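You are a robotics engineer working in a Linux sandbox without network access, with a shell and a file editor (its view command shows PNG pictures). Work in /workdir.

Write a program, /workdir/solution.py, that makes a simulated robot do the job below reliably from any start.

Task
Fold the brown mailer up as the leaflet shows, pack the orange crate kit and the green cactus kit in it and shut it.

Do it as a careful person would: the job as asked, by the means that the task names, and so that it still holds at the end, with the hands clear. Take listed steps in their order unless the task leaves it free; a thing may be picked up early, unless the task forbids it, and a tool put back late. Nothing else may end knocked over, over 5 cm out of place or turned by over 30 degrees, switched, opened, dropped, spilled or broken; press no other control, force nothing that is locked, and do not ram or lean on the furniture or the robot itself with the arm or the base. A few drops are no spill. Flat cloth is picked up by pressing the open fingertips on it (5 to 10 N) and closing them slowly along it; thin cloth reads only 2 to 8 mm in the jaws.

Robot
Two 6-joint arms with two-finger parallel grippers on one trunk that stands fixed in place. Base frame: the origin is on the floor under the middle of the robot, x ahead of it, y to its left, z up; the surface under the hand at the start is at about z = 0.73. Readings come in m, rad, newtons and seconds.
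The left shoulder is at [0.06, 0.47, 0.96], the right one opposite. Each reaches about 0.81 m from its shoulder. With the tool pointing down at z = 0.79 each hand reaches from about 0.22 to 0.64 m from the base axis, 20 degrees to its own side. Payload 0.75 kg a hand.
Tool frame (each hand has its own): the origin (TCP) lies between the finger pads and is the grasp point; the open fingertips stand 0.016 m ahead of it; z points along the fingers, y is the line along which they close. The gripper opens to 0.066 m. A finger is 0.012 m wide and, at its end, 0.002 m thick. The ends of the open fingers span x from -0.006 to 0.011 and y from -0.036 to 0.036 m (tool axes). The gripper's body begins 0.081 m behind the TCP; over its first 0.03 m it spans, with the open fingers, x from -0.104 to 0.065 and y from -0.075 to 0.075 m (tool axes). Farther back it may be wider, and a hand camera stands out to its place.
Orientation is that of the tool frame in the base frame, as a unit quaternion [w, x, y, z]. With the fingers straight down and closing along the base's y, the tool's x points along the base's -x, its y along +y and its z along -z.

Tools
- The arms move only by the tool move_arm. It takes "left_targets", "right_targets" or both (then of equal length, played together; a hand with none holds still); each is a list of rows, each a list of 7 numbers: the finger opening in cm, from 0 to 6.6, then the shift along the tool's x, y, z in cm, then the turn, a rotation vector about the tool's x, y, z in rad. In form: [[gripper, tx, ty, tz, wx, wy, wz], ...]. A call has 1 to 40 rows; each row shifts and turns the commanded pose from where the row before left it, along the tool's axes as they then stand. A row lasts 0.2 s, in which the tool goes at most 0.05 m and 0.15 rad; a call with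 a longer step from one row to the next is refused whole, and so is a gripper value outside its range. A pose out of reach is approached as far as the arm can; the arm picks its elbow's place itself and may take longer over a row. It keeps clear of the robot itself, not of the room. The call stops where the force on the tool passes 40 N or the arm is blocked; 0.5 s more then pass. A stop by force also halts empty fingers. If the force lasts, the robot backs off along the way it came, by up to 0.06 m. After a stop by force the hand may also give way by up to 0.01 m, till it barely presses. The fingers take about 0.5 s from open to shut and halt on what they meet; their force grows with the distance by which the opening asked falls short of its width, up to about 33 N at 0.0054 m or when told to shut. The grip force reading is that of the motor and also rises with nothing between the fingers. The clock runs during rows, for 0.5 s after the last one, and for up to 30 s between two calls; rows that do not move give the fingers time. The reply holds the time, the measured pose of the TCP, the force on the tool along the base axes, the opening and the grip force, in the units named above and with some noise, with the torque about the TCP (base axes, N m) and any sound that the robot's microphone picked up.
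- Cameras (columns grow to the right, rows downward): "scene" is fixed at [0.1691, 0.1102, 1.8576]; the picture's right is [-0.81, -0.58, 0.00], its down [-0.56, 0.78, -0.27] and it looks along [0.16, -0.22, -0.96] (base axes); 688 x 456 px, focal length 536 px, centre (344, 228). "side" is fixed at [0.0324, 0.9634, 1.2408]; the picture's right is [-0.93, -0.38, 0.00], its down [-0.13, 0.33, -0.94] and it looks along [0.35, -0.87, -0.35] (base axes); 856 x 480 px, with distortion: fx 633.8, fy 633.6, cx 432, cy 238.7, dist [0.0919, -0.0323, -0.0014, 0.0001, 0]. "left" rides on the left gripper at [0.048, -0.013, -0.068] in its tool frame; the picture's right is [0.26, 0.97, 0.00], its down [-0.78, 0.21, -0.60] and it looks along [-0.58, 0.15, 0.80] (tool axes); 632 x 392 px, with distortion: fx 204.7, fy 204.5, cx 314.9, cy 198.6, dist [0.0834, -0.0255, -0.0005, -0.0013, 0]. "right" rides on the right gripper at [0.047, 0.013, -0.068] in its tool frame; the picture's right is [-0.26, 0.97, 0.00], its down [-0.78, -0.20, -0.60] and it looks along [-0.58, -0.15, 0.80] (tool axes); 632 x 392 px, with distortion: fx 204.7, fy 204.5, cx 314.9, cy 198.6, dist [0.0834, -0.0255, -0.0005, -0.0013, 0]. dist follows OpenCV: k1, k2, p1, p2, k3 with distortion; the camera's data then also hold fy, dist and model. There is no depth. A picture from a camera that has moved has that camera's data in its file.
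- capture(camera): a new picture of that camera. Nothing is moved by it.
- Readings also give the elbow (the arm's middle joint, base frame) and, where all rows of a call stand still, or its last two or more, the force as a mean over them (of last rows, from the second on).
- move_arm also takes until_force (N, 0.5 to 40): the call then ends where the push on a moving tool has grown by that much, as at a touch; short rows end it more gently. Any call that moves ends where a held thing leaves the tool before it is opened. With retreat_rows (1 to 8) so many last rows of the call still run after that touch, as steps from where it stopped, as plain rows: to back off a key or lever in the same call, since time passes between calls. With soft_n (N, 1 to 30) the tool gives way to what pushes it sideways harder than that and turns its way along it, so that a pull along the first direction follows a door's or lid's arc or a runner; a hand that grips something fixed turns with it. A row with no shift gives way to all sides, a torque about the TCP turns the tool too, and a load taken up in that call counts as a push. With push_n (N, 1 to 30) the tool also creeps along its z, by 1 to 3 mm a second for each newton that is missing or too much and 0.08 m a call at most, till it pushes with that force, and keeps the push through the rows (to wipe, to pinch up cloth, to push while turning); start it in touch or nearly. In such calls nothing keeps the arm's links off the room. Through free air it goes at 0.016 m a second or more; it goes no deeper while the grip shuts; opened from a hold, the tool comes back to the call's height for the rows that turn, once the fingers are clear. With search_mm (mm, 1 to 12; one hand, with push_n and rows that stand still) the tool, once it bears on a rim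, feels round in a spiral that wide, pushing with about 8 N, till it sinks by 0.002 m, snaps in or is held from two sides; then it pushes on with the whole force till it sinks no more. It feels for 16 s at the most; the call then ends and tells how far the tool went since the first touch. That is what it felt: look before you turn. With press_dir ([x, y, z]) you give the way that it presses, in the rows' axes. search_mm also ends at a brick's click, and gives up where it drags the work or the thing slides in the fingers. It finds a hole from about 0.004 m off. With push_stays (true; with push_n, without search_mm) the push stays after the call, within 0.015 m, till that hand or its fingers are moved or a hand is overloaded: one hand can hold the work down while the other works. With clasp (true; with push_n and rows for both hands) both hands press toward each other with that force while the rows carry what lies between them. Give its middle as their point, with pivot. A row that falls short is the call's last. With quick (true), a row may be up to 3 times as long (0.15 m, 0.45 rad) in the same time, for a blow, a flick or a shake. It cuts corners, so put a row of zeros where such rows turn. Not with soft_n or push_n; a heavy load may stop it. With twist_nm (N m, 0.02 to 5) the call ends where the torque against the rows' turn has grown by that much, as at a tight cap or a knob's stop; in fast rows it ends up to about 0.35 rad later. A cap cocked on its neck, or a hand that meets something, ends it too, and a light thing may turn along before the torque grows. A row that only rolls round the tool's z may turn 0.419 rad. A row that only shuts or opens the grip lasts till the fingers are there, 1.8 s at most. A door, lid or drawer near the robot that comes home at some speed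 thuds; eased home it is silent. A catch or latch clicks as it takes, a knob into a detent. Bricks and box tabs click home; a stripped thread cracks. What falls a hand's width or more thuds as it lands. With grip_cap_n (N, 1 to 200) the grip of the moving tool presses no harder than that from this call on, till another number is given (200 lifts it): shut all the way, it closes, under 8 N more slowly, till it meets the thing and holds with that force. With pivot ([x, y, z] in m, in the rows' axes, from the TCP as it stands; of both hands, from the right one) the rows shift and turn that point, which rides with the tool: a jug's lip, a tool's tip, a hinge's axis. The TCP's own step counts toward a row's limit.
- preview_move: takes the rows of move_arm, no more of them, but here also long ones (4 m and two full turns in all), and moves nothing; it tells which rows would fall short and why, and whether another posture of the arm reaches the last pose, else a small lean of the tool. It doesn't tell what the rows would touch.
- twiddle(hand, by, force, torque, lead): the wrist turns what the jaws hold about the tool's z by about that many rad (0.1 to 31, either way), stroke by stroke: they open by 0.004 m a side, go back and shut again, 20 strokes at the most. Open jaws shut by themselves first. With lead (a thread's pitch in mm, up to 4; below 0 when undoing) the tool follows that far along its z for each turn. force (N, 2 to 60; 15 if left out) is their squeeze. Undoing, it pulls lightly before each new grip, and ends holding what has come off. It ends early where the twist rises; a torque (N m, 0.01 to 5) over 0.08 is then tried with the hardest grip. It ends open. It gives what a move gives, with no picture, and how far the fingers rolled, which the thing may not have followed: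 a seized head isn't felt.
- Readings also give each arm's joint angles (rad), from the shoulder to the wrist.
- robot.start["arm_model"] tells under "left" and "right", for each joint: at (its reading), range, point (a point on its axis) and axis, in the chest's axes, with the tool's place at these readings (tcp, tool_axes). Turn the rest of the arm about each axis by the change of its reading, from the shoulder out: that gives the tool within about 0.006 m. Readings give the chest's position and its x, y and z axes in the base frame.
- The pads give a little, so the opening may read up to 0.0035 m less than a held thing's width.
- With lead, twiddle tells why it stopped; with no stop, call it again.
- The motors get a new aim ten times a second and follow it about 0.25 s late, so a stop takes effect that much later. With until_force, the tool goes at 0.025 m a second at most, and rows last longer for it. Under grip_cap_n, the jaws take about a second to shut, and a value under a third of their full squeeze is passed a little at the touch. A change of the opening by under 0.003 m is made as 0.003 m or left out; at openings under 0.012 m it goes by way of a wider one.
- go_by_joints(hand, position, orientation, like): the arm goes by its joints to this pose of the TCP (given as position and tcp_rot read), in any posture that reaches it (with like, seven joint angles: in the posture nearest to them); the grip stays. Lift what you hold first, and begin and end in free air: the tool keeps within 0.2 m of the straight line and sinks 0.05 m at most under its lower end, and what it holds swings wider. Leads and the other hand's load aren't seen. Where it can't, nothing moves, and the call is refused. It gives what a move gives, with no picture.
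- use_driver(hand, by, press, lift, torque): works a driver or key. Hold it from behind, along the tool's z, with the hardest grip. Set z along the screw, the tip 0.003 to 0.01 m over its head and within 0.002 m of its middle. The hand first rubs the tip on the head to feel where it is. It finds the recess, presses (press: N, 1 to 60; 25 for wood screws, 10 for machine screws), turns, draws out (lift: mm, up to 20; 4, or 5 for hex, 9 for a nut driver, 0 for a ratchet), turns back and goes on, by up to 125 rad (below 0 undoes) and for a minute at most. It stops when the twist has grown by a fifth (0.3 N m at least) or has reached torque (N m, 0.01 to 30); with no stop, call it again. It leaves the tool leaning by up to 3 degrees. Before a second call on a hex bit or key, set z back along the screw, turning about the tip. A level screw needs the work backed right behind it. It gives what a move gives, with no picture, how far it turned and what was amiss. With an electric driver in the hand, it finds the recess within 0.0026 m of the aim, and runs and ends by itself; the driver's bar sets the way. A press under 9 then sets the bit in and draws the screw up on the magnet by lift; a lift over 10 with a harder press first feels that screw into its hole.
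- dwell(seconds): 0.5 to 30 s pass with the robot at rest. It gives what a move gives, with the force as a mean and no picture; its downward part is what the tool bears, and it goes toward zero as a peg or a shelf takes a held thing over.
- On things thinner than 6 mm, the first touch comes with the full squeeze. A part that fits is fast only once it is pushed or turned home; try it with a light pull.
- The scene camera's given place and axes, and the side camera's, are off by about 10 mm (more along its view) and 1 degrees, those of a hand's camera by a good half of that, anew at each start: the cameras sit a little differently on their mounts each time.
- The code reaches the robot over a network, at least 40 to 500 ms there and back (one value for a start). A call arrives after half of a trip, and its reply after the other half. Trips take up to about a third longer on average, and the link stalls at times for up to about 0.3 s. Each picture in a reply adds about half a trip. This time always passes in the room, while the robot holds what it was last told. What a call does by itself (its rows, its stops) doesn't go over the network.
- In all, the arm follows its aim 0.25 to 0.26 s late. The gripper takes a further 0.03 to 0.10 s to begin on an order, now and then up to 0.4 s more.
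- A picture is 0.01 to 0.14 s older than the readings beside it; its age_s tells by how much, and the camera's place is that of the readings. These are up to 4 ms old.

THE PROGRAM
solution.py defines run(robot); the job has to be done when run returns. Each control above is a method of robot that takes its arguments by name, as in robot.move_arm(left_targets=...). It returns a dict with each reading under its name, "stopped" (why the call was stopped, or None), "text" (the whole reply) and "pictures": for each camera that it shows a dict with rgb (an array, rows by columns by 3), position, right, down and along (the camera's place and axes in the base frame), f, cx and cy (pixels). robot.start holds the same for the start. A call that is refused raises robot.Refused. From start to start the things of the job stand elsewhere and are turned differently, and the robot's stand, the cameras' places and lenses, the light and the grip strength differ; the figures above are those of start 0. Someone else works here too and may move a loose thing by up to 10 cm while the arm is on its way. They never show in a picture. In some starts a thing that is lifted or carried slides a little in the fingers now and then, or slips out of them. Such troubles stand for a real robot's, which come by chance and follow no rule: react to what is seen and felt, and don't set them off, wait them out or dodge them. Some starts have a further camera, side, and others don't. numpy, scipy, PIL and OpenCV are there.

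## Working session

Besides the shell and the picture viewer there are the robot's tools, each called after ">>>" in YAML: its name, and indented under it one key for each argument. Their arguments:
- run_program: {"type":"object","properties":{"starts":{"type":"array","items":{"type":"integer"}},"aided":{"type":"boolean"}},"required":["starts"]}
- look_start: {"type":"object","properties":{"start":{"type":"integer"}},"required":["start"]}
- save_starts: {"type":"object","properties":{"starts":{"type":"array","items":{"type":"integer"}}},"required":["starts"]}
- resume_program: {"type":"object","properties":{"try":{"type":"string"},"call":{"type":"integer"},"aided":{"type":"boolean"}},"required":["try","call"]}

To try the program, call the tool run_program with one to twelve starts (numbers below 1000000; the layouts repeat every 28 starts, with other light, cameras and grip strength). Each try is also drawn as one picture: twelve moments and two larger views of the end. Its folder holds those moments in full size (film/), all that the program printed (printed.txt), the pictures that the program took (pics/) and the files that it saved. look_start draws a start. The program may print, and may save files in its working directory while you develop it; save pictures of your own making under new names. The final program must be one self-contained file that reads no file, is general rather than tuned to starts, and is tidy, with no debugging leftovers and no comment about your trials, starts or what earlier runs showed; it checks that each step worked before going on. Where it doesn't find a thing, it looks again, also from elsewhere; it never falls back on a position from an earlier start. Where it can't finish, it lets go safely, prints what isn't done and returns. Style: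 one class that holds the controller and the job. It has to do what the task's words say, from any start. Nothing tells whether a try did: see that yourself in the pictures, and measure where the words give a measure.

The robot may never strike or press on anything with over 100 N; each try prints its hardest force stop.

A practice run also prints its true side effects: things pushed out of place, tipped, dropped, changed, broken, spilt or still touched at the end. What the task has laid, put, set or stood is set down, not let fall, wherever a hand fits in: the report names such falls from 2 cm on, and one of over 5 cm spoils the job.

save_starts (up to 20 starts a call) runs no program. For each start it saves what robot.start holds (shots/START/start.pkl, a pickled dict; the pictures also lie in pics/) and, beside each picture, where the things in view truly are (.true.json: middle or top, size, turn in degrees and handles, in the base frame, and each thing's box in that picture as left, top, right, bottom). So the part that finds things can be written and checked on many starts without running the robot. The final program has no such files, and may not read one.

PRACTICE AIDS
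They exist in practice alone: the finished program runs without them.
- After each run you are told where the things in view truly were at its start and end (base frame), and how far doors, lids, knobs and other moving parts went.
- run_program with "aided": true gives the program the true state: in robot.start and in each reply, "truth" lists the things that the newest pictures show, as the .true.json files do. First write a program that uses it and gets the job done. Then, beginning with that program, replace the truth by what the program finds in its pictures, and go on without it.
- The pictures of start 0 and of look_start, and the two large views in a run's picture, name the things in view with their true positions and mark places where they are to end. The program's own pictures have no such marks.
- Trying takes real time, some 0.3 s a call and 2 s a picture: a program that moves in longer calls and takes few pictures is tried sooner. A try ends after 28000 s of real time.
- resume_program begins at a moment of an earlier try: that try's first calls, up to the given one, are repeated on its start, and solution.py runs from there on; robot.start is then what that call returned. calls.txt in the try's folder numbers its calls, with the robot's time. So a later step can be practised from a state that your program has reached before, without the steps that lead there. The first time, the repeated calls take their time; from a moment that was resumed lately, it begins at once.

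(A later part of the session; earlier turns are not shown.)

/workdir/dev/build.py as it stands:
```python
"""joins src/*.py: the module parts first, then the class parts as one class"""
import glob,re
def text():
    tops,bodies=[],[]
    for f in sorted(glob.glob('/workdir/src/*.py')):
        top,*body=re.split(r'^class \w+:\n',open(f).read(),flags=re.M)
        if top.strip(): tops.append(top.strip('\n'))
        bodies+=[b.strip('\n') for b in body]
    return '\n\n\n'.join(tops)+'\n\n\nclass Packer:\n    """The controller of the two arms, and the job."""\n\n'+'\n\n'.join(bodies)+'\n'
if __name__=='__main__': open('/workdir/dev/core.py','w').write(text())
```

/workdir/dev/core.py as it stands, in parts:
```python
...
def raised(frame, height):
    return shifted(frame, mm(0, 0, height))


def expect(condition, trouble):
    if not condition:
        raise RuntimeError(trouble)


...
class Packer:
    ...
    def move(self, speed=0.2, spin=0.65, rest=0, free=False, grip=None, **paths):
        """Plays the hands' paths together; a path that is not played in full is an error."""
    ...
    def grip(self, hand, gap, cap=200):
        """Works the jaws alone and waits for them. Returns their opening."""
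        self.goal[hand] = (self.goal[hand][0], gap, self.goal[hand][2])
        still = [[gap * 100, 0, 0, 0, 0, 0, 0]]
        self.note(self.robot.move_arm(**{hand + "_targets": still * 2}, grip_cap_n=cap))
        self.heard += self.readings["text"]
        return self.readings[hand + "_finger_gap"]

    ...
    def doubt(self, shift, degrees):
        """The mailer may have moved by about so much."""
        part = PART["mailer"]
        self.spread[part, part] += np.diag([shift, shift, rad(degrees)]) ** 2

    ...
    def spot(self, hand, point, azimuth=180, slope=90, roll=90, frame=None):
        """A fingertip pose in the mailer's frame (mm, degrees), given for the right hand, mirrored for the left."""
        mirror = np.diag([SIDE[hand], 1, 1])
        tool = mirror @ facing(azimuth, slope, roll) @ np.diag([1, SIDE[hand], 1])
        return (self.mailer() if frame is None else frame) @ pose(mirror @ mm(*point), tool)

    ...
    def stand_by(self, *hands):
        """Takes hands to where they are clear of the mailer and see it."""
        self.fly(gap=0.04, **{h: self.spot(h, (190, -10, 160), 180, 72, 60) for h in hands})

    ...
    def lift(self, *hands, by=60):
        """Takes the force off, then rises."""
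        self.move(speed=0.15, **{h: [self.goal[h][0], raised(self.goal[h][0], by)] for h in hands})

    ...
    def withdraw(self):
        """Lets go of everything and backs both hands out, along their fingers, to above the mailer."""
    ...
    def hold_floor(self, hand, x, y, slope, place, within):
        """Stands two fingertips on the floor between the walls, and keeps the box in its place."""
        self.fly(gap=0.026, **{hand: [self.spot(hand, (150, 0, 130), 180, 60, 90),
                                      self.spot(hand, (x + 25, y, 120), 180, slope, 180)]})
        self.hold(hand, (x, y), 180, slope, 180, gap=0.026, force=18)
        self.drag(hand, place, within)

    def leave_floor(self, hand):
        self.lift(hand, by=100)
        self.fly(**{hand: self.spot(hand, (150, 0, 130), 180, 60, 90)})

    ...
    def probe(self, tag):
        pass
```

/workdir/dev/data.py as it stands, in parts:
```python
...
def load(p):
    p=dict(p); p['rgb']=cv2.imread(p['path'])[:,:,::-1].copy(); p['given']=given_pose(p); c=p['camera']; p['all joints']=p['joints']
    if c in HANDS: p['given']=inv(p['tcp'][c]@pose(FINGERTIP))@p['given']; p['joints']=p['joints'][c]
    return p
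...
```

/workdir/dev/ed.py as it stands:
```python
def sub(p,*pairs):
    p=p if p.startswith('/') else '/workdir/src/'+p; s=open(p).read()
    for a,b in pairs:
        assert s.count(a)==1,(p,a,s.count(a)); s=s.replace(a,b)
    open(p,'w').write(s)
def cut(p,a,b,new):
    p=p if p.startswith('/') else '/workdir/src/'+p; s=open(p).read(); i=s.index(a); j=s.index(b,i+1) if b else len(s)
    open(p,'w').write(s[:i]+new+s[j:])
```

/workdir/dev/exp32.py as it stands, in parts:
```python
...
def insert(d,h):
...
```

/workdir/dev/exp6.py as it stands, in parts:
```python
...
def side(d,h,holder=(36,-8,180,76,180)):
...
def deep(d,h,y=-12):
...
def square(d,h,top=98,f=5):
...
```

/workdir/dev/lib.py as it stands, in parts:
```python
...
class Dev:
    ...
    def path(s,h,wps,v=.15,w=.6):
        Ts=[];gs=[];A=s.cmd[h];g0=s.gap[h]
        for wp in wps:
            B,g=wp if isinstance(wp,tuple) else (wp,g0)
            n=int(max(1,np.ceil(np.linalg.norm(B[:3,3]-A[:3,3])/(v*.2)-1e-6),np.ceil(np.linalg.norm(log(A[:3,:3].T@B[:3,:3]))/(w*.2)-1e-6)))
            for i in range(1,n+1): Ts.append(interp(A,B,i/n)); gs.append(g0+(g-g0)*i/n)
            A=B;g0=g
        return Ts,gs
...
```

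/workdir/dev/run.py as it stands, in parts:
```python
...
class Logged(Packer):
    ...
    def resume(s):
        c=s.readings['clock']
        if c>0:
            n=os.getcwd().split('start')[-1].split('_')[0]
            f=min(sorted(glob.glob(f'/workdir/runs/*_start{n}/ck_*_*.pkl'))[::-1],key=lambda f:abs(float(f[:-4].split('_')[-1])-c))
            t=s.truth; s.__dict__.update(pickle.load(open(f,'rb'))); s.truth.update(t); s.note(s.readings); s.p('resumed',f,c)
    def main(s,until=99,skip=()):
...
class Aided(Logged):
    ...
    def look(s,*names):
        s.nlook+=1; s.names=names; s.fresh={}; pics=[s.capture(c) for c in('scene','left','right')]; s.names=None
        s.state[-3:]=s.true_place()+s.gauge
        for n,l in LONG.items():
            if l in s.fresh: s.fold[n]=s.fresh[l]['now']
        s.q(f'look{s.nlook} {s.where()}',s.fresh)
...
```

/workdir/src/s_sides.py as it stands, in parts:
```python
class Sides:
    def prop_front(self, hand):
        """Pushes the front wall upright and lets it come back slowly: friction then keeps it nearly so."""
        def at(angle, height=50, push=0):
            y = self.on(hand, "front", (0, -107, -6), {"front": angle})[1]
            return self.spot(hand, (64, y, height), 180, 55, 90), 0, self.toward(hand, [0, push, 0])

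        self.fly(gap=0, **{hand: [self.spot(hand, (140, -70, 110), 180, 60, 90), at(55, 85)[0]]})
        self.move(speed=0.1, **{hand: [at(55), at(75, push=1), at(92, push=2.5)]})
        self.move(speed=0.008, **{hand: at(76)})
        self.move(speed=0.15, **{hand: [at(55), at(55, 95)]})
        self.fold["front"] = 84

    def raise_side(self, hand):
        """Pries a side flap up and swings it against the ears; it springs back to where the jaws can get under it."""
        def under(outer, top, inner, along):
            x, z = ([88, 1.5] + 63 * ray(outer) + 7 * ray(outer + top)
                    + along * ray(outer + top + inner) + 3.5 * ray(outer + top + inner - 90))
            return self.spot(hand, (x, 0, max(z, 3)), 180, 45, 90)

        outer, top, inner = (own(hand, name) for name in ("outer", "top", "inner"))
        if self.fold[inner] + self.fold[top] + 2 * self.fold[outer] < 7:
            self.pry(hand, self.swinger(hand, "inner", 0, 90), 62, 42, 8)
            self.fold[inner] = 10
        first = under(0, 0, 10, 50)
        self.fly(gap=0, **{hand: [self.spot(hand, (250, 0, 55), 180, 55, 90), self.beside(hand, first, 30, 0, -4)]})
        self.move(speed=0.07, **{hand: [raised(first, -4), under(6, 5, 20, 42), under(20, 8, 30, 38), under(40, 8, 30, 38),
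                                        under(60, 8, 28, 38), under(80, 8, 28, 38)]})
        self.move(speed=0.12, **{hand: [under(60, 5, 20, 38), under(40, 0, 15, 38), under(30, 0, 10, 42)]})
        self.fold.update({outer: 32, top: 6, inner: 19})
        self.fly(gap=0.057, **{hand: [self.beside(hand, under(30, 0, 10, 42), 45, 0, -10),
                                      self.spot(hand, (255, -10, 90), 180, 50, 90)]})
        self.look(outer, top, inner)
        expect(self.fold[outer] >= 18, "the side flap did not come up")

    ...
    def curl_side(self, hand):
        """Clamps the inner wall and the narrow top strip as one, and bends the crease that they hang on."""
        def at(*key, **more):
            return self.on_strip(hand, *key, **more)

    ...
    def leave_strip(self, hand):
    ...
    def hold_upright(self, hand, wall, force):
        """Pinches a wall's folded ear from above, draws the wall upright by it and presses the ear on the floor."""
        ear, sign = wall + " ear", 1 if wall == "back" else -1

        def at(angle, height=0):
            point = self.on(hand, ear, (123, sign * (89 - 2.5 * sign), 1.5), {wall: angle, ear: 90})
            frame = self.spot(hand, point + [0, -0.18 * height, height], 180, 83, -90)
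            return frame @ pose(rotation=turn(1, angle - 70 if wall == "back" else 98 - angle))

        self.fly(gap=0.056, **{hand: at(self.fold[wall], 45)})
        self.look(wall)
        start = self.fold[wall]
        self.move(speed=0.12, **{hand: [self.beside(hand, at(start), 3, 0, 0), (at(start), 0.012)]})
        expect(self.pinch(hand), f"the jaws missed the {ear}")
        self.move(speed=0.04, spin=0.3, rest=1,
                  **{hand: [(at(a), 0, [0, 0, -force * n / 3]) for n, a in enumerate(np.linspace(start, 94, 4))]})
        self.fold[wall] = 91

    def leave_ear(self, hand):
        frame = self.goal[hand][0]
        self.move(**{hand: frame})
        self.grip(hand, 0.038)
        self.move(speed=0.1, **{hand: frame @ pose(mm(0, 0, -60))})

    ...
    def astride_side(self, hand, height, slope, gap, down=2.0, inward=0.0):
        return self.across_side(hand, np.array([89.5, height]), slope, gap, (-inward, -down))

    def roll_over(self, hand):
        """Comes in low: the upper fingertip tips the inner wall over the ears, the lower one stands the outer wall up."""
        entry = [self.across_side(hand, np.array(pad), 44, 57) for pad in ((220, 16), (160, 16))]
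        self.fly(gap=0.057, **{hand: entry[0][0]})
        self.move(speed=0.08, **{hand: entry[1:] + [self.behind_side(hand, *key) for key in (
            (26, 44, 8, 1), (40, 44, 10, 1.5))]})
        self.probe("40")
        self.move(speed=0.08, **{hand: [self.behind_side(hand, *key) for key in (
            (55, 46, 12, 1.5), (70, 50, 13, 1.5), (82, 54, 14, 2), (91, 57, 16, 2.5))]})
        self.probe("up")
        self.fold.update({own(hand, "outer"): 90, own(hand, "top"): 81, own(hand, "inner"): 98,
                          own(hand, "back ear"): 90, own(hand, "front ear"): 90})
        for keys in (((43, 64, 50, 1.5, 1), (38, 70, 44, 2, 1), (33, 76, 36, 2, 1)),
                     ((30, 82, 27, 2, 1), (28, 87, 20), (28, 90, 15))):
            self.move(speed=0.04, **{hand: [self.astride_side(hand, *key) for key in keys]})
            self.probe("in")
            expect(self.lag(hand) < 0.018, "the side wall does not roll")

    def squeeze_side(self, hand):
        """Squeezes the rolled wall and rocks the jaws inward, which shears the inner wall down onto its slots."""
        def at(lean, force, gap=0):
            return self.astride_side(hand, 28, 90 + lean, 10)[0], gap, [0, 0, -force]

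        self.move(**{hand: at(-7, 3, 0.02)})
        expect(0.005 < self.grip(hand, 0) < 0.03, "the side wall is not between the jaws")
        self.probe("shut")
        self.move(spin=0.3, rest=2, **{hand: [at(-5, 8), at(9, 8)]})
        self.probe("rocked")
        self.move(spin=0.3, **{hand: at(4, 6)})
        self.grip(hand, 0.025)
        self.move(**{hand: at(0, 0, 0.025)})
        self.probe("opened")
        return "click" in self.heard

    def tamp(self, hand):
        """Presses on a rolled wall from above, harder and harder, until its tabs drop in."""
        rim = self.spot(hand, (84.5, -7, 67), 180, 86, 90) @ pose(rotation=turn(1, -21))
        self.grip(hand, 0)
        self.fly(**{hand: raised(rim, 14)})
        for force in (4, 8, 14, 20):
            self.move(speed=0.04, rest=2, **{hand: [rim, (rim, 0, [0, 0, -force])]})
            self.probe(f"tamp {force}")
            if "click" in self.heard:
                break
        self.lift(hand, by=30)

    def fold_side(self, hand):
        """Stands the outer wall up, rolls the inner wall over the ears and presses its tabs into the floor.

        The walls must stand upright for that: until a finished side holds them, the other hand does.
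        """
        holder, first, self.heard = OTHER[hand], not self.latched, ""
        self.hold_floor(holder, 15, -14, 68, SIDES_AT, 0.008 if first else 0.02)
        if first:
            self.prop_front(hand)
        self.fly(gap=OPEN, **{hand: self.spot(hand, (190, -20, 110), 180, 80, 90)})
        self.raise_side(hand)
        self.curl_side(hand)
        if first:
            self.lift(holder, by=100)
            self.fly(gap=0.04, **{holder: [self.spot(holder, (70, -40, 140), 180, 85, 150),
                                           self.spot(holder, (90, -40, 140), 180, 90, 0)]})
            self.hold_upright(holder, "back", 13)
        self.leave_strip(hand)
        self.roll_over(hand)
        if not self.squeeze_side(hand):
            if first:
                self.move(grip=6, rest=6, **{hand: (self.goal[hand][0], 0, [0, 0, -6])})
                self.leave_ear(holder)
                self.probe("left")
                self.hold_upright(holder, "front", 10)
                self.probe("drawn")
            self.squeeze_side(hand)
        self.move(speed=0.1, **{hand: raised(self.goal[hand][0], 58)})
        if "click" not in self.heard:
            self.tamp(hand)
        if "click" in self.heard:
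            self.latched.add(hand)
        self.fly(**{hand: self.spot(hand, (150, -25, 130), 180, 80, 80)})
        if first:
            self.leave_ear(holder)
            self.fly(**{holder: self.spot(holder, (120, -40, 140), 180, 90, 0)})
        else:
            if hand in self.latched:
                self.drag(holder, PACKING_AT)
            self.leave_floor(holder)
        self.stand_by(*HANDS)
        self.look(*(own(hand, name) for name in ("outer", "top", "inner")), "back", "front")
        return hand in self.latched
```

```bash
cd /workdir
cat > tmp/e.py <<'E'
import sys; sys.path.insert(0,'dev')
from ed import *
cut('s_sides.py','    def prop_front','    def raise_side','')
sub('s_sides.py',('height], 180, 83, -90)','height], 180, 90, -90)'))
cut('s_sides.py','    def squeeze_side','    def tamp','''    def at_side(self, hand, lean=0, force=0, gap=0):
        return self.astride_side(hand, 26, 90 + lean, 10)[0], gap, [0, 0, -force]

    def clamp_side(self, hand, cap=200):
        self.move(**{hand: self.at_side(hand, 0, 5, 0.02)})
        expect(0.005 < self.grip(hand, 0, cap) < 0.03, "the side wall is not between the jaws")
        self.probe("clamped")

    def carry(self, hand, place):
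        """Moves the box, which the jaws hold by a side wall, to a place and turns it square."""
        self.move(**{hand: self.at_side(hand, 0, 1)})
        self.state[PART["mailer"]] = *place, rad(-90)
        self.doubt(0.004, 2)
        self.move(speed=0.06, spin=0.3, **{hand: self.at_side(hand, 0, 1)})

    def rock(self, hand):
        """Rocks the clamped jaws inward: that shears the inner wall down, and its tabs find their slots as it is let go."""
        self.move(spin=0.3, rest=2, **{hand: [self.at_side(hand, 0, 8), self.at_side(hand, 13, 8)]})
        self.probe("rocked")
        self.move(spin=0.3, **{hand: self.at_side(hand, 6, 6)})
        self.grip(hand, 0.025)
        self.probe("opened")

''')
cut('s_sides.py','    def fold_side',None,'''    def fold_side(self, hand):
        """Stands the outer wall up, rolls the inner wall over the ears and presses its tabs into the floor.

        The walls must stand upright for that. Until a finished side keeps them so, the other hand holds
        the back wall during the roll, and then draws the front wall's ear into the lightly clamped side.
        """
        holder, first, self.heard = OTHER[hand], not self.latched, ""
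        self.hold_floor(holder, 15, -14, 68, SIDES_AT, 0.008 if first else 0.02)
        self.fly(gap=OPEN, **{hand: self.spot(hand, (190, -20, 110), 180, 80, 90)})
        self.raise_side(hand)
        self.curl_side(hand)
        if first:
            self.lift(holder, by=100)
            self.fly(gap=0.04, **{holder: [self.spot(holder, (70, -40, 140), 180, 85, 150),
                                           self.spot(holder, (90, -40, 140), 180, 90, 0)]})
            self.hold_upright(holder, "back", 13)
        self.leave_strip(hand)
        self.roll_over(hand)
        self.clamp_side(hand)
        if first:
            self.clamp_side(hand, 6)
            self.leave_ear(holder)
            self.hold_upright(holder, "front", 10)
            self.probe("drawn")
            self.grip(hand, 0)
            self.leave_ear(holder)
            self.fly(**{holder: self.spot(holder, (140, -40, 140), 180, 90, 0)})
        else:
            self.leave_floor(holder)
        self.stand_by(holder)
        self.carry(hand, SIDES_AT if first else PACKING_AT)
        for stroke in range(4):
            if "click" not in self.heard:
                if stroke:
                    self.clamp_side(hand)
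                self.rock(hand)
        self.move(speed=0.1, **{hand: [self.at_side(hand, gap=0.025), raised(self.at_side(hand)[0], 58)]})
        if "click" not in self.heard:
            self.tamp(hand)
        if "click" in self.heard:
            self.latched.add(hand)
        self.fly(**{hand: self.spot(hand, (150, -25, 130), 180, 80, 80)})
        self.stand_by(hand)
        self.look(*(own(hand, name) for name in ("outer", "top", "inner")), "back", "front")
        return hand in self.latched
''')
E
python3 tmp/e.py; dev/DRY 21 5 12 2>&1 | sed -n '/== 21: 10/,$p' | cut -c1-120; python3 - <<'E'
import pickle
log,p=pickle.load(open('/workdir/runs/092_start133/log.pkl','rb')); print(log[-1]['right_finger_gap'],log[-1]['right_grasp_force'])
E
```

```text
== 21: 10 fold the left ears 38s
138 fold_side:1309>roll_over:1253 r 3 HANDS 17 cmd 24
139 fold_side:1310>clamp_side:1261 r 1 HANDS 20 cmd 28 
mishap: the side wall is not between the jaws
0.022 31.1
```

>>> resume_program:
  try: "085_start133"
  call: 270
  aided: true

```text
start 133: the program ran to its end; ended at 531 s after 56 calls; force stops 0; side effects: mailer left back ear is still touched; mailer right side is still touched; mailer right inner is still touched; picture: runs/096_start133/film.png
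truly, at the start (base frame, m): brown mailer middle [0.297, -0.045, 0.731], turned -93.0 degrees; orange crate kit middle [0.491, 0.193, 0.738], turned -96.0 degrees; brown mailer inside top [0.301, -0.046, 0.733], turned -93.0 degrees; green cactus kit middle [0.346, 0.296, 0.739], turned -103.0 degrees; brown mailer left inner wall middle [0.308, 0.143, 0.731], turned to 0.0 degrees (shut 90.0, open 0.0); brown mailer left wall top middle [0.306, 0.109, 0.731], turned to 0.0 degrees (shut 90.0, open 0.0); brown mailer left outer wall middle [0.304, 0.074, 0.731], turned to -0.0 degrees (shut 90.0, open 0.0); pink-potted cactus middle [0.43, 0.365, 0.753], turned -81.0 degrees; brown mailer left back ear middle [0.39, 0.059, 0.731], turned to 0.0 degrees (shut 90.0, open 0.0); blue-potted cactus middle [0.49, 0.365, 0.745], turned -63.0 degrees; brown mailer left lid wing middle [0.477, 0.044, 0.731], turned to 0.0 degrees (shut 90.0, open 0.0); brown mailer left front ear middle [0.217, 0.07, 0.731], turned to -0.0 degrees (shut 90.0, open 0.0); red-potted cactus middle [0.43, 0.425, 0.745], turned -90.0 degrees; brown mailer front wall middle [0.209, -0.04, 0.731], turned to 0.0 degrees (shut 90.0, open 0.0); white-potted cactus middle [0.55, 0.365, 0.749], turned -45.0 degrees; brown mailer right outer wall middle [0.29, -0.165, 0.731], turned to -0.0 degrees (shut 90.0, open 0.0)
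truly, at the end (base frame, m): brown mailer middle [0.382, -0.01, 0.731], turned -102.0 degrees; orange crate kit middle [0.345, 0.414, 0.738], turned 45.0 degrees; brown mailer inside top [0.386, -0.011, 0.733], turned -102.0 degrees; green cactus kit middle [0.346, 0.296, 0.739], turned -103.0 degrees; brown mailer right wall top middle [0.363, -0.095, 0.797], turned to 38.2 degrees (shut 90.0, open 0.0); brown mailer right inner wall middle [0.367, -0.078, 0.773], turned to 111.4 degrees (shut 90.0, open 0.0); brown mailer left back ear middle [0.429, 0.064, 0.761], turned to 94.2 degrees (shut 90.0, open 0.0); brown mailer right outer wall middle [0.363, -0.097, 0.763], turned to 89.4 degrees (shut 90.0, open 0.0); brown mailer right front ear middle [0.324, -0.085, 0.767], turned to 89.3 degrees (shut 90.0, open 0.0); brown mailer right back ear middle [0.394, -0.1, 0.761], turned to 89.5 degrees (shut 90.0, open 0.0); brown mailer left front ear middle [0.36, 0.087, 0.767], turned to 77.0 degrees (shut 90.0, open 0.0); brown mailer left outer wall middle [0.407, 0.107, 0.732], turned to 0.6 degrees (shut 90.0, open 0.0); brown mailer left wall top middle [0.414, 0.141, 0.732], turned to 0.1 degrees (shut 90.0, open 0.0); brown mailer left lid wing middle [0.462, 0.075, 0.849], turned to 0.2 degrees (shut 90.0, open 0.0); brown mailer back wall middle [0.436, -0.022, 0.763], turned to 91.5 degrees (shut 90.0, open 0.0); brown mailer right lid wing middle [0.422, -0.122, 0.849], turned to -4.7 degrees (shut 90.0, open 0.0)
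truly, parts that move: brown mailer left inner wall turns from 90 (shut) to 0 (open) degrees: 0 at the start, 0 to 0 on the way, 0 at the end; brown mailer left wall top turns from 90 (shut) to 0 (open) degrees: 0 at the start, -0.1 to 0.1 on the way, 0.1 at the end; brown mailer left outer wall turns from 90 (shut) to 0 (open) degrees: -0 at the start, -0 to 1.4 on the way, 0.6 at the end; brown mailer left back ear turns from 90 (shut) to 0 (open) degrees: 0 at the start, 0 to 94.3 on the way, 94.2 at the end; brown mailer left lid wing turns from 90 (shut) to 0 (open) degrees: 0 at the start, 0 to 0.3 on the way, 0.2 at the end; brown mailer left front ear turns from 90 (shut) to 0 (open) degrees: -0 at the start, -0 to 77.6 on the way, 77 at the end; brown mailer front wall turns from 90 (shut) to 0 (open) degrees: 0 at the start, 0 to 73.3 on the way, 72.6 at the end; brown mailer right outer wall turns from 90 (shut) to 0 (open) degrees: -0 at the start, -0 to 90.4 on the way, 89.4 at the end
```

```bash
cd /workdir; dev/LG 96 133 'lfe|lbe|rw|L' | tail -70
```

```text
resumed /workdir/runs/085_start133/ck_11_438.9.pkl 438.9
== 11 fold the right side wall (call 271, 440s, real cpu 0s)
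276 look33 hold_floor>hold | 370,-40,-100 F=73 B=64 rfe=75 rbe=78
282 look34 hold_floor>drag | 381,-26,-100 F=73 B=64 rfe=75 rbe=78
287 look35 raise_side>pry | 381,-26,-100 F=73 B=64 rfe=75 rbe=78
298 look36 raise_side | 384,-21,-99 F=73 B=63 ro=33 rt=4 ri=16 rfe=75 rbe=79
301   twist le-8,1,2 g25.5 re-1,5,3 g2.3 | 384,-21,-99 F=73 B=63 ro=8 rt=79 ri=12 rfe=75 rbe=79
308 look37 hold_upright | 386,-21,-99 B=63 ro=39 rt=39 ri=6 rfe=75 rbe=79
318 look38 leave_strip | 386,-18,-99 F=73 B=92 ro=29 rt=40 ri=12
320   40 le-3,1,2 g1.9 re-4,-0,3 g57.0 | 386,-18,-99 B=92 ro=76 rt=52 ri=19 rfe=84 rbe=89
321   up le-4,1,2 g1.9 re-1,-2,1 g57.8 | 380,-12,-103 B=92 ro=84 rt=55 ri=26 rfe=88 rbe=89
322   in le-5,2,2 g1.9 re-8,-1,7 g36.5 | 381,-11,-102 B=92 ro=90 rt=48 ri=80 rfe=95 rbe=92
323   in le-6,2,2 g1.9 re-13,-3,12 g22.8 | 382,-10,-102 B=92 ro=90 rt=41 ri=110 rfe=91 rbe=90
325   clamped le-6,2,2 g1.9 re-15,-3,14 g23.9 | 382,-10,-102 B=92 ro=90 rt=38 ri=112 rfe=89 rbe=90
   TEXT clamp_side:1261 right hand out of reach, approached as far as the arm can: row 1 (row 1: the arm can't take that pose from this posture; short
GAVE UP a pose is out of reach
```

```bash
cd /workdir; sed -n '1,400p' dev/run.py | grep -n "TEXT" | cut -c1-200; python3 - <<'E'
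import pickle,numpy as np
log,p=pickle.load(open('/workdir/runs/096_start133/log.pkl','rb'))
for l in log[-4:]: print(np.round(l['right_joint angles'],2),np.round(l['right_position'],3),np.round(l['left_position'],3),l['right_finger_gap'],[k for k in l if 'left' not in k and 'right' not in k])
E
sed -n 1,137p dev/geo.py | grep -n "def \|class " ; cat dev/dry.py | cut -c1-220
```

```text
30:            if n!='start' and any(w in l for w in('sound','heard','short','click','thud')): s.p('   TEXT',s.where(),l[:140])
[ 1.04  0.62  0.    1.68 -0.5   0.72  1.55] [ 0.359 -0.086  0.786] [0.406 0.06  0.774] 0.0228 ['stopped', 'clock', 'chest position', 'chest axes', 'truth']
[ 1.04  0.61  0.    1.69 -0.51  0.71  1.55] [ 0.359 -0.086  0.786] [0.406 0.06  0.774] 0.0243 ['stopped', 'clock', 'chest position', 'chest axes', 'truth']
[ 1.04  0.61  0.    1.69 -0.51  0.71  1.55] [ 0.359 -0.086  0.786] [0.406 0.06  0.775] 0.0239 ['stopped', 'clock', 'chest position', 'chest axes', 'truth']
[ 1.04  0.61  0.    1.68 -0.51  0.71  1.56] [ 0.359 -0.086  0.786] [0.406 0.06  0.775] 0.0239 ['stopped', 'clock', 'chest position', 'chest axes', 'truth']
7:def boxpts(x,y,z,step=8):
11:def parts(hand,gap):
25:def panel_pts(name,step=.003):
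31:def clear(hand,T,gap,M,fold,lim=8,skip=()):
45:def hands_apart(A,B):
48:def draw(items,M,fold,views=((-90,35),(0,10),(-90,90)),size=520,scale=1000,centre=(0,.02,.08)):
59:class R0:
60:    class Refused(Exception): pass
61:    def __init__(s,n): s.start=pickle.load(open(f'/workdir/shots/{n%28}/start.pkl','rb'))
62:class Dry:
65:    def begin(s,x,y,yaw): s.state[-3:]=x,y,rad(yaw); s.rows=0; s.n=0; s.cmd={}; s.snaps=[]
66:    def p(s,*a): print(*a)
67:    def move(s,speed=.2,spin=.65,rest=0,free=False,**paths):
94:    def tip(s,hand,joints=None,state=None): return s.shoulder[hand]@forward(s.joints[hand] if joints is None else joints)[0]
95:    def show(s,*ns,**k): cv2.imwrite('/workdir/tmp/a.png',np.vstack([draw(*s.snaps[n-1],**k) for n in ns]))
96:def cloud(hand,T,gap,every=3): return np.vstack([apply(T,p[::every]) for p in parts(hand,gap).values()])
97:def card(M,fold,raised=True):
100:def kin_margin(d,h,T):
103:def search_holder(d,h,others,folds,ranges,n=1500,gap=0,top=5,z=3):
108:    def score(v):
123:def best_orientation(d,h,point,fold,ranges,other=None,touch=(),n=500,gap=0,near=None):
126:    def tree(names): return cKDTree(np.vstack([apply(M@F[k],PP[k]) for k in names if not np.allclose(F[k],np.eye(4))]+[np.full((1,3),9.)]))
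129:    def score(v):
"""dry run of the whole job: python3 dev/dry.py start first last"""
import sys,os,json,glob; sys.path.insert(0,'/workdir/dev')
from geo import *
import traceback
class D(Dry,Packer):
    def grip(s,h,g,cap=200):
        s.goal[h]=(s.goal[h][0],g,s.goal[h][2]); s.heard+='click' if s.clicky else ''
        s.readings[h+'_finger_gap']=g if g else s.width if cap<50 else .009 if traceback.extract_stack()[-2].name=="squeeze_side" else .002; return s.readings[h+'_finger_gap']
    clicky=False
    def tamp(s,h): s.clicky=True; Packer.tamp(s,h); s.clicky=False
    def look(s,*n): pass
    def lag(s,h): return 0
    def locate_kit(s,n): s.width=KITS[n][1]; return s.kits[n]
    def find_kit(s,n,h,near): return near
    def packed(s,n): return True
    def pull_near(s,n,k):
        Packer.pull_near(s,n,k); s.kits[n]=pose([*s.goal[s.last][0][:2,3],TABLE],k[:3,:3]); print('   pulled',n)
    def slide(s,h,by): s.last=h; return Packer.slide(s,h,by)
    def calibrate(s):
        for v in VIEWS: s.fly(gap=OPEN,**{h:s.spot(h,*v,WORK) for h in HANDS})
        return True
    def find_mailer(s): s.step_aside(*HANDS); return True
    def withdraw(s): raise SystemExit('withdraw')
    def probe(s,t):
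        if 'mishap' in t: print(t)
for n in map(int,sys.argv[1].split(',')):
    d=D(R0(n)); d.verbose=bool(os.environ.get('V'))
    T={t['name']:t for f in glob.glob(f'/workdir/shots/{n}/pics/*.true.json') for t in json.load(open(f))['things']}
    m=T['brown mailer']; d.begin(*m['centre'][:2],m['yaw'])
    for k in KITS:
        t=next(t for a,t in T.items() if a.startswith(k)); d.kits[k]=pose([*t['centre'][:2],TABLE],turn(2,t['yaw']-90))
    for i,(what,*step) in enumerate(d.steps()):
        if int(sys.argv[2])<=i<=int(sys.argv[3]):
            r=d.rows; d.attempt(what,*step); print(f'== {n}: {i} {what} {(d.rows-r)*.2:.0f}s')
    if os.environ.get('SHOW'): d.show(*map(int,os.environ['SHOW'].split(',')))
```

```bash
cd /workdir; ls runs/096_start133/film runs/096_start133/pics | tail -22; python3 - <<'E'
import cv2
im=cv2.imread('/workdir/runs/096_start133/film.png'); cv2.imwrite('/workdir/tmp/a.png',im[600:])
E
```

```text
330_left.json
330_left.png
331_right.json
331_right.png
340_scene.json
340_scene.png
341_left.json
341_left.png
342_right.json
342_right.png
350_scene.json
350_scene.png
351_left.json
351_left.png
352_right.json
352_right.png
360_scene.json
360_scene.png
361_left.json
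361_left.png
362_right.json
362_right.png
```

```bash
cd /workdir; sed -i 's/s.where(),l\[:140\])/s.where(),l[:330])/' dev/run.py; grep -rhE "TEXT.*(short|reach)" runs/*/log.txt runs/*/printed.txt | sed -E 's/.*(left|right) hand/hand/; s/[0-9]+(\.[0-9]+)?/N/g' | cut -c1-260 | sort | uniq -c | sort -rn | head; grep -rh "from this posture" runs/*/log.txt runs/*/printed.txt runs/*/calls.txt| cut -c1-330 | head -5
```

```text
     35 hand out of reach, approached as far as the arm can: row N (row N: joint N at its end (N is at the shoulder); short by N m and N rad)
     10 hand out of reach, approached as far as the arm can: row N (row N: the arm would meet the robot's body; short by N m and N rad)
      2 hand out of reach, approached as far as the arm can: row N (row N: the arm would meet the other arm; short by N m and N rad)
      1 hand out of reach, approached as far as the arm can: row N (row N: the arm can't take that pose from this posture; short by N m and N rad)
      1 hand out of reach, approached as far as the arm can: row N (row N: the arm can't take that pose from this posture; short by N m and 
      1 hand out of reach, approached as far as the arm can: row N (row N: joint N, N at its end (N is at the shoulder); short by N m and N rad)
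   TEXT right hand out of reach, approached as far as the arm can: row 1 (row 1: the arm can't take that pose from this posture; short by 0.0 m and 0.052 rad)
   TEXT fold_side>clamp_side:1261 right hand out of reach, approached as far as the arm can: row 1 (row 1: the arm can't take that pose from this posture; short by 0.0 m and 
```

```bash
cd /workdir; f=$(grep -rl "from this posture; short by 0.0 m and 0.052" runs/*/log.txt | head -1); echo $f; grep -B4 -A3 "from this posture" $f | cut -c1-200
cat > solution.py <<'E'
import sys; sys.path.insert(0,'/workdir/dev')
from run import *
def run(robot):
    s=Aided(robot); s.resume()
    z=[[2.0,0,0,0,0,0,0]]
    for n in (1,2): s.p(robot.preview_move(right_targets=z*n)['text'][:400])
    r=robot.move_arm(right_targets=z); s.p(r['text'][:1500])
    r=robot.move_arm(right_targets=z*2); s.p(r['text'][:300])
    s.p(s.aim['right'][:3,3],s.planned['right'],s.joints['right'])
E
tail -5 runs/096_start133/calls.txt
```

```text
runs/020_start49/log.txt
199 301s roll r e[ 5.  16.  29.1] r[ 2.5 -2.4  0.5] F[-6.5 -2.2 36.6] g29.0 | 0.405 -0.035 0.731 -90.0 0 bw=58 fw=1 lbe=72 rbe=96 riw=109 rlw=64 row=93
201 303s squeezed 0.0239 r e[ 5.3 11.7 28.2] r[ 1.9 -2.2  0.2] F[-8.7 -6.1 32.5] | 0.405 -0.035 0.731 -90.0 0 bw=58 fw=1 lbe=72 rbe=90 riw=119 rlw=64 row=91
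202 304s down 8 r e[ 5.7 10.5 27.3] r[ 1.9 -2.4  0.4] F[-3.8 -1.2 35.8] | 0.405 -0.035 0.731 -90.0 0 bw=59 fw=1 lbe=72 rbe=90 riw=118 rlw=64 row=90 rwt=5
203 306s down 16 r e[ 5.5 10.1 26.6] r[ 2.  -2.3  0.4] F[-4.  -1.6 38.3] | 0.405 -0.035 0.731 -90.0 0 bw=59 fw=1 lbe=72 rbe=90 riw=119 rlw=64 row=90 rwt=7
   TEXT right hand out of reach, approached as far as the arm can: row 1 (row 1: the arm can't take that pose from this posture; short by 0.0 m and 0.052 rad)
205 309s opened | 0.405 -0.035 0.731 -90.0 0 bw=60 fw=1 lbe=72 rbe=89 riw=116 rlw=64 row=88 rwt=6
206 310s up | 0.405 -0.035 0.731 -90.0 0 bw=60 fw=1 lbe=72 rbe=85 riw=92 rlw=64 row=64 rwt=2
CHECKPOINT rightdone call 208 clock 309.9
322 525.0 s move_arm
323 526.5 s move_arm
324 528.1 s move_arm
325 529.4 s move_arm
326 531.3 s move_arm
```

```bash
cd /workdir; cat > tmp/e.py <<'E'
import sys; sys.path.insert(0,'dev')
from ed import *
sub('s_sides.py',('''(((43, 64, 50, 1.5, 1), (38, 70, 44, 2, 1), (33, 76, 36, 2, 1)),
                     ((30, 82, 27, 2, 1), (28, 87, 20), (28, 90, 15))):''','''(((46, 65, 60, 1.5, 2), (34, 73, 55, 2, 1.5), (26, 78, 47, 3, 1)),
                     ((20, 83, 36, 3, 0), (18, 87, 26, 3, 0))):'''),
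('self.astride_side(hand, 26, 90 + lean, 10)','self.astride_side(hand, 20, 90 + lean, 10)'))
E
python3 tmp/e.py; sed -i 's/name=="squeeze_side"/name=="clamp_side"/; s/else s.width if cap<50 else .009 if traceback.extract_stack()\[-2\].name=="clamp_side" else .002/else .009 if traceback.extract_stack()[-2].name=="clamp_side" else s.width if cap<50 else .002/' dev/dry.py; dev/DRY 21 5 12 2>&1 | sed -n '/== 21: 10/,$p' | cut -c1-120
cat > solution.py <<'E'
import sys; sys.path.insert(0,'/workdir/dev')
from run import *
class X(Aided):
    def attempt(s,what,step,*a):
        if not step(*a): raise RuntimeError('check failed')
def run(robot):
    X(robot).main()
E
```

```text
== 21: 10 fold the left ears 38s
137 fold_side:1309>roll_over:1253 r 7 r.d405/lid=8
138 fold_side:1309>roll_over:1253 r 3 HANDS 17 cmd 25
139 fold_side:1310>clamp_side:1261 r 1 HANDS 20 cmd 28 
140 fold_side:1312>clamp_side:1261 r 1 HANDS 20 cmd 28 
141 fold_side:1313>leave_ear:1220 l 2 HANDS 20 cmd 22
142 fold_side:1313>leave_ear:1222 l 3 HANDS 20 cmd 22 
145 fold_side:1314>hold_upright:1214 l 10 HANDS 20 cmd 23
146 fold_side:1317>leave_ear:1220 l 2 HANDS 20 cmd 22
147 fold_side:1317>leave_ear:1222 l 4 HANDS 20 cmd 22 
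== 21: 11 fold the right side wall 102s
170 hold_floor:1101>hold:703 r 2 r.rail/rw=2 r.rail/lid=1
171 hold_floor:1101>hold:706 r 6 r.rail/lid=-1 r.rail/rw=-1
175 raise_side:1156>pry:758 lr 3 r.rail/lid=-1 r.rail/rw=-0
176 raise_side:1156>pry:759 lr 7 r.rail/lid=-1 r.rail/rw=-0
177 raise_side:1156>pry:760 lr 3 r.rail/lid=-1 r.rail/rw=-0
183 fold_side:1302>curl_side:1185 l 12 l.d405/lw=5
184 fold_side:1302>curl_side:1188 l 3 l.d405/lw=7
191 fold_side:1309>roll_over:1253 l 7 l.d405/lid=8
192 fold_side:1309>roll_over:1253 l 3 HANDS 11 cmd 26
193 fold_side:1310>clamp_side:1261 l 1 HANDS 11 cmd 25
194 leave_floor:1105>lift:710 r 7 HANDS 11 cmd 12 r.rail/lid=-1 r.rail/rw=-0
195 fold_side:1320>leave_floor:1106 r 12 r.rail/tuck=7
198 fold_side:1322>carry:1270 l 3 l.d405/lid=-0 l.d405/tuck=2 l.d405/lw=0
== 21: 12 fold the left side wall 75s
```

>>> resume_program:
  try: "085_start133"
  call: 270
  aided: true

```text
start 133: the program ran to its end; ended at 532 s after 57 calls; force stops 0; side effects: mailer left back ear is still touched; mailer right side is still touched; mailer right inner is still touched; picture: runs/097_start133/film.png
truly, at the start (base frame, m): brown mailer middle [0.297, -0.045, 0.731], turned -93.0 degrees; orange crate kit middle [0.491, 0.193, 0.738], turned -96.0 degrees; brown mailer inside top [0.301, -0.046, 0.733], turned -93.0 degrees; green cactus kit middle [0.346, 0.296, 0.739], turned -103.0 degrees; brown mailer left inner wall middle [0.308, 0.143, 0.731], turned to 0.0 degrees (shut 90.0, open 0.0); brown mailer left wall top middle [0.306, 0.109, 0.731], turned to 0.0 degrees (shut 90.0, open 0.0); brown mailer left outer wall middle [0.304, 0.074, 0.731], turned to -0.0 degrees (shut 90.0, open 0.0); pink-potted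 cactus middle [0.43, 0.365, 0.753], turned -81.0 degrees; brown mailer left back ear middle [0.39, 0.059, 0.731], turned to 0.0 degrees (shut 90.0, open 0.0); blue-potted cactus middle [0.49, 0.365, 0.745], turned -63.0 degrees; brown mailer left lid wing middle [0.477, 0.044, 0.731], turned to 0.0 degrees (shut 90.0, open 0.0); brown mailer left front ear middle [0.217, 0.07, 0.731], turned to -0.0 degrees (shut 90.0, open 0.0); red-potted cactus middle [0.43, 0.425, 0.745], turned -90.0 degrees; brown mailer front wall middle [0.209, -0.04, 0.731], turned to 0.0 degrees (shut 90.0, open 0.0); white-potted cactus middle [0.55, 0.365, 0.749], turned -45.0 degrees; brown mailer right outer wall middle [0.29, -0.165, 0.731], turned to -0.0 degrees (shut 90.0, open 0.0)
truly, at the end (base frame, m): brown mailer middle [0.383, -0.012, 0.731], turned -102.0 degrees; orange crate kit middle [0.345, 0.414, 0.738], turned 45.0 degrees; brown mailer inside top [0.386, -0.013, 0.733], turned -102.0 degrees; green cactus kit middle [0.346, 0.296, 0.739], turned -103.0 degrees; brown mailer right inner wall middle [0.368, -0.078, 0.774], turned to 107.8 degrees (shut 90.0, open 0.0); brown mailer right outer wall middle [0.364, -0.098, 0.763], turned to 89.2 degrees (shut 90.0, open 0.0); brown mailer right wall top middle [0.364, -0.097, 0.797], turned to 40.5 degrees (shut 90.0, open 0.0); brown mailer left back ear middle [0.43, 0.063, 0.761], turned to 94.2 degrees (shut 90.0, open 0.0); brown mailer right front ear middle [0.325, -0.086, 0.767], turned to 89.3 degrees (shut 90.0, open 0.0); brown mailer right back ear middle [0.394, -0.101, 0.761], turned to 89.5 degrees (shut 90.0, open 0.0); brown mailer left front ear middle [0.362, 0.085, 0.767], turned to 77.1 degrees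 (shut 90.0, open 0.0); brown mailer left outer wall middle [0.408, 0.106, 0.732], turned to 0.6 degrees (shut 90.0, open 0.0); brown mailer left wall top middle [0.415, 0.14, 0.732], turned to -0.1 degrees (shut 90.0, open 0.0); brown mailer left lid wing middle [0.463, 0.073, 0.849], turned to 0.2 degrees (shut 90.0, open 0.0); brown mailer back wall middle [0.437, -0.024, 0.763], turned to 91.5 degrees (shut 90.0, open 0.0); brown mailer front wall middle [0.319, 0.002, 0.762], turned to 74.5 degrees (shut 90.0, open 0.0)
truly, parts that move: brown mailer left inner wall turns from 90 (shut) to 0 (open) degrees: 0 at the start, 0 to 0 on the way, -0 at the end; brown mailer left wall top turns from 90 (shut) to 0 (open) degrees: 0 at the start, -0.1 to 0 on the way, -0.1 at the end; brown mailer left outer wall turns from 90 (shut) to 0 (open) degrees: -0 at the start, -0 to 1.4 on the way, 0.6 at the end; brown mailer left back ear turns from 90 (shut) to 0 (open) degrees: 0 at the start, 0 to 94.3 on the way, 94.2 at the end; brown mailer left lid wing turns from 90 (shut) to 0 (open) degrees: 0 at the start, 0 to 0.3 on the way, 0.2 at the end; brown mailer left front ear turns from 90 (shut) to 0 (open) degrees: -0 at the start, -0 to 77.6 on the way, 77.1 at the end; brown mailer front wall turns from 90 (shut) to 0 (open) degrees: 0 at the start, 0 to 74.5 on the way, 74.5 at the end; brown mailer right outer wall turns from 90 (shut) to 0 (open) degrees: -0 at the start, -0 to 90.3 on the way, 89.2 at the end
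```

```bash
cd /workdir; dev/LG 97 133 'lfe|lbe|rw|L' | tail -n +9
```

```text
318 look38 leave_strip | 387,-18,-99 F=73 B=92 ro=28 rt=40 ri=12
320   40 le-2,1,2 g1.9 re-4,-1,2 g57.0 | 387,-18,-99 B=92 ro=77 rt=52 ri=19 rfe=84 rbe=89
321   up le-3,0,2 g1.9 re-1,-1,1 g57.8 | 382,-13,-102 B=92 ro=84 rt=56 ri=26 rfe=87 rbe=89
322   in le-4,1,2 g1.9 re-7,-1,5 g47.1 | 382,-12,-102 F=72 B=92 ro=90 rt=48 ri=80 rfe=94 rbe=90
323   in le-4,1,2 g1.9 re-9,-2,12 g30.0 | 383,-12,-102 F=73 B=92 ro=90 rt=40 ri=110 rfe=90 rbe=90
325   clamped le-4,1,2 g1.9 re-15,-2,10 g26.6 | 383,-12,-102 F=74 B=92 ro=90 rt=40 ri=114 rfe=89 rbe=90
GAVE UP the side wall is not between the jaws
```

```bash
cd /workdir; python3 - <<'E'
import pickle,glob,numpy as np
for f in sorted(glob.glob('runs/0[2-8]*/log.pkl')):
    try: log,p=pickle.load(open(f,'rb'))
    except Exception: continue
    out={}
    for l in log:
        if isinstance(l,dict):
            for t in l.get('truth',[]):
                for k in('front wall','back wall'):
                    if t['name'].endswith(k): out.setdefault(k,[]).append(round(t['now']))
    s=''
    for k,v in out.items():
        if max(v)>110:
            i=int(np.argmax(v)); w=[a for a,b in zip(v[i:],[None]+v[i:]) if a!=b]; s+=f' {k}: {w[:9]}'
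    if s: print(f[5:18],s)
E
grep -h "fw=1[2-9][0-9]" runs/0[2-4]*/log.txt | sed -E 's/^([0-9]+ [0-9]+s [a-z0-9]+).*(fw=[0-9]+).*/\1 \2/' | tail -12
```

```text
025_start49/l  back wall: [131, 79, 74, 73, 72, 85, 80, 74, 73]
025_start77/l  back wall: [132, 78, 74, 73, 71, 85, 82, 74, 73]
027_start49/l  front wall: [143, 77, 91, 71] back wall: [136, 76, 75, 73, 72, 82, 57, 58, 59]
083_start123/  back wall: [135, 74, 72, 71, 70, 69, 70, 59]
083_start133/  front wall: [144, 74, 95, 81, 80, 85, 81, 80, 70] back wall: [137, 75, 73, 71, 70, 69, 71, 59, 60]
91 170s  l e[4.3 0.6 8.6] r[-0.3 -0.5  0.5] F[-9.9 12.2 12.1] g25.5 | 0.405 -0.04 0.731 -99.0 0 bw=72 fw=140 lbe=-1 lfe=-7 rbe=-1 rfe=-7 rlw=51
92 179s top fw=143
```

```bash
cd /workdir
cat > tmp/e.py <<'E'
import sys; sys.path.insert(0,'dev')
from ed import *
sub('s_sides.py',
('''        """Pinches a wall's folded ear from above, draws the wall upright by it and presses the ear on the floor."""
''','''        """Pinches a wall's folded ear from above, draws the wall upright by it and presses the ear on the floor.

        Without a force it eases the wall back instead, to where friction keeps it.
        """
'''),
('''        self.fold[wall] = 91
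''','''        self.fold[wall] = 91
        if not force:
            self.move(speed=0.02, spin=0.15, rest=1, **{hand: at(85)})
            self.fold[wall] = 81
'''),
('''[0, 0, -force * n / 3]) for n''','''[0, 0, -max(force, 4) * n / 3]) for n'''),
('''            self.hold_upright(holder, "back", 13)
''','''            self.hold_upright(holder, "front", 0)
            self.leave_ear(holder)
            self.probe("front")
            self.hold_upright(holder, "back", 13)
'''))
E
python3 tmp/e.py; python3 dev/build.py
```

```text
(no output)
```

>>> resume_program:
  try: "085_start133"
  call: 270
  aided: true

```text
start 133: the program ran to its end; ended at 629 s after 117 calls; force stops 0; side effects: none; picture: runs/098_start133/film.png
truly, at the start (base frame, m): brown mailer middle [0.297, -0.045, 0.731], turned -93.0 degrees; orange crate kit middle [0.491, 0.193, 0.738], turned -96.0 degrees; brown mailer inside top [0.301, -0.046, 0.733], turned -93.0 degrees; green cactus kit middle [0.346, 0.296, 0.739], turned -103.0 degrees; brown mailer left inner wall middle [0.308, 0.143, 0.731], turned to 0.0 degrees (shut 90.0, open 0.0); brown mailer left wall top middle [0.306, 0.109, 0.731], turned to 0.0 degrees (shut 90.0, open 0.0); brown mailer left outer wall middle [0.304, 0.074, 0.731], turned to -0.0 degrees (shut 90.0, open 0.0); pink-potted cactus middle [0.43, 0.365, 0.753], turned -81.0 degrees; brown mailer left back ear middle [0.39, 0.059, 0.731], turned to 0.0 degrees (shut 90.0, open 0.0); blue-potted cactus middle [0.49, 0.365, 0.745], turned -63.0 degrees; brown mailer left lid wing middle [0.477, 0.044, 0.731], turned to 0.0 degrees (shut 90.0, open 0.0); brown mailer left front ear middle [0.217, 0.07, 0.731], turned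 to -0.0 degrees (shut 90.0, open 0.0); red-potted cactus middle [0.43, 0.425, 0.745], turned -90.0 degrees; brown mailer front wall middle [0.209, -0.04, 0.731], turned to 0.0 degrees (shut 90.0, open 0.0); white-potted cactus middle [0.55, 0.365, 0.749], turned -45.0 degrees; brown mailer right outer wall middle [0.29, -0.165, 0.731], turned to -0.0 degrees (shut 90.0, open 0.0)
truly, at the end (base frame, m): brown mailer middle [0.301, -0.103, 0.785], turned -72.0 degrees; orange crate kit middle [0.345, 0.414, 0.738], turned 45.0 degrees; brown mailer inside top [0.304, -0.102, 0.782], turned -72.0 degrees; green cactus kit middle [0.346, 0.296, 0.739], turned -103.0 degrees; brown mailer right front ear middle [0.348, -0.181, 0.831], turned to 79.8 degrees (shut 90.0, open 0.0); brown mailer right wall top middle [0.389, -0.207, 0.802], turned to 38.8 degrees (shut 90.0, open 0.0); brown mailer right inner wall middle [0.392, -0.175, 0.807], turned to 70.5 degrees (shut 90.0, open 0.0); brown mailer right outer wall middle [0.358, -0.197, 0.793], turned to 52.1 degrees (shut 90.0, open 0.0); brown mailer front wall middle [0.309, -0.1, 0.853], turned to 80.8 degrees (shut 90.0, open 0.0); brown mailer right back ear middle [0.374, -0.173, 0.758], turned to 78.6 degrees (shut 90.0, open 0.0); brown mailer right lid wing middle [0.463, -0.154, 0.736], turned to 2.8 degrees (shut 90.0, open 0.0); brown mailer back wall middle [0.349, -0.086, 0.734], turned to 75.5 degrees (shut 90.0, open 0.0); brown mailer left inner wall middle [0.245, 0.078, 0.786], turned to 1.1 degrees (shut 90.0, open 0.0); brown mailer left lid wing middle [0.399, 0.036, 0.736], turned to 0.2 degrees (shut 90.0, open 0.0); brown mailer left front ear middle [0.291, -0.011, 0.831], turned to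 76.9 degrees (shut 90.0, open 0.0); brown mailer left wall top middle [0.254, 0.045, 0.786], turned to 1.0 degrees (shut 90.0, open 0.0)
truly, parts that move: brown mailer left inner wall turns from 90 (shut) to 0 (open) degrees: 0 at the start, 0 to 1.1 on the way, 1.1 at the end; brown mailer left wall top turns from 90 (shut) to 0 (open) degrees: 0 at the start, -0.1 to 1 on the way, 1 at the end; brown mailer left outer wall turns from 90 (shut) to 0 (open) degrees: -0 at the start, -0 to 1.3 on the way, 0.5 at the end; brown mailer left back ear turns from 90 (shut) to 0 (open) degrees: 0 at the start, 0 to 93.6 on the way, 78.6 at the end; brown mailer left lid wing turns from 90 (shut) to 0 (open) degrees: 0 at the start, 0 to 0.3 on the way, 0.2 at the end; brown mailer left front ear turns from 90 (shut) to 0 (open) degrees: -0 at the start, -0 to 89.3 on the way, 76.9 at the end; brown mailer front wall turns from 90 (shut) to 0 (open) degrees: 0 at the start, 0 to 92.4 on the way, 80.8 at the end; brown mailer right outer wall turns from 90 (shut) to 0 (open) degrees: -0 at the start, -0 to 90.5 on the way, 52.1 at the end
```

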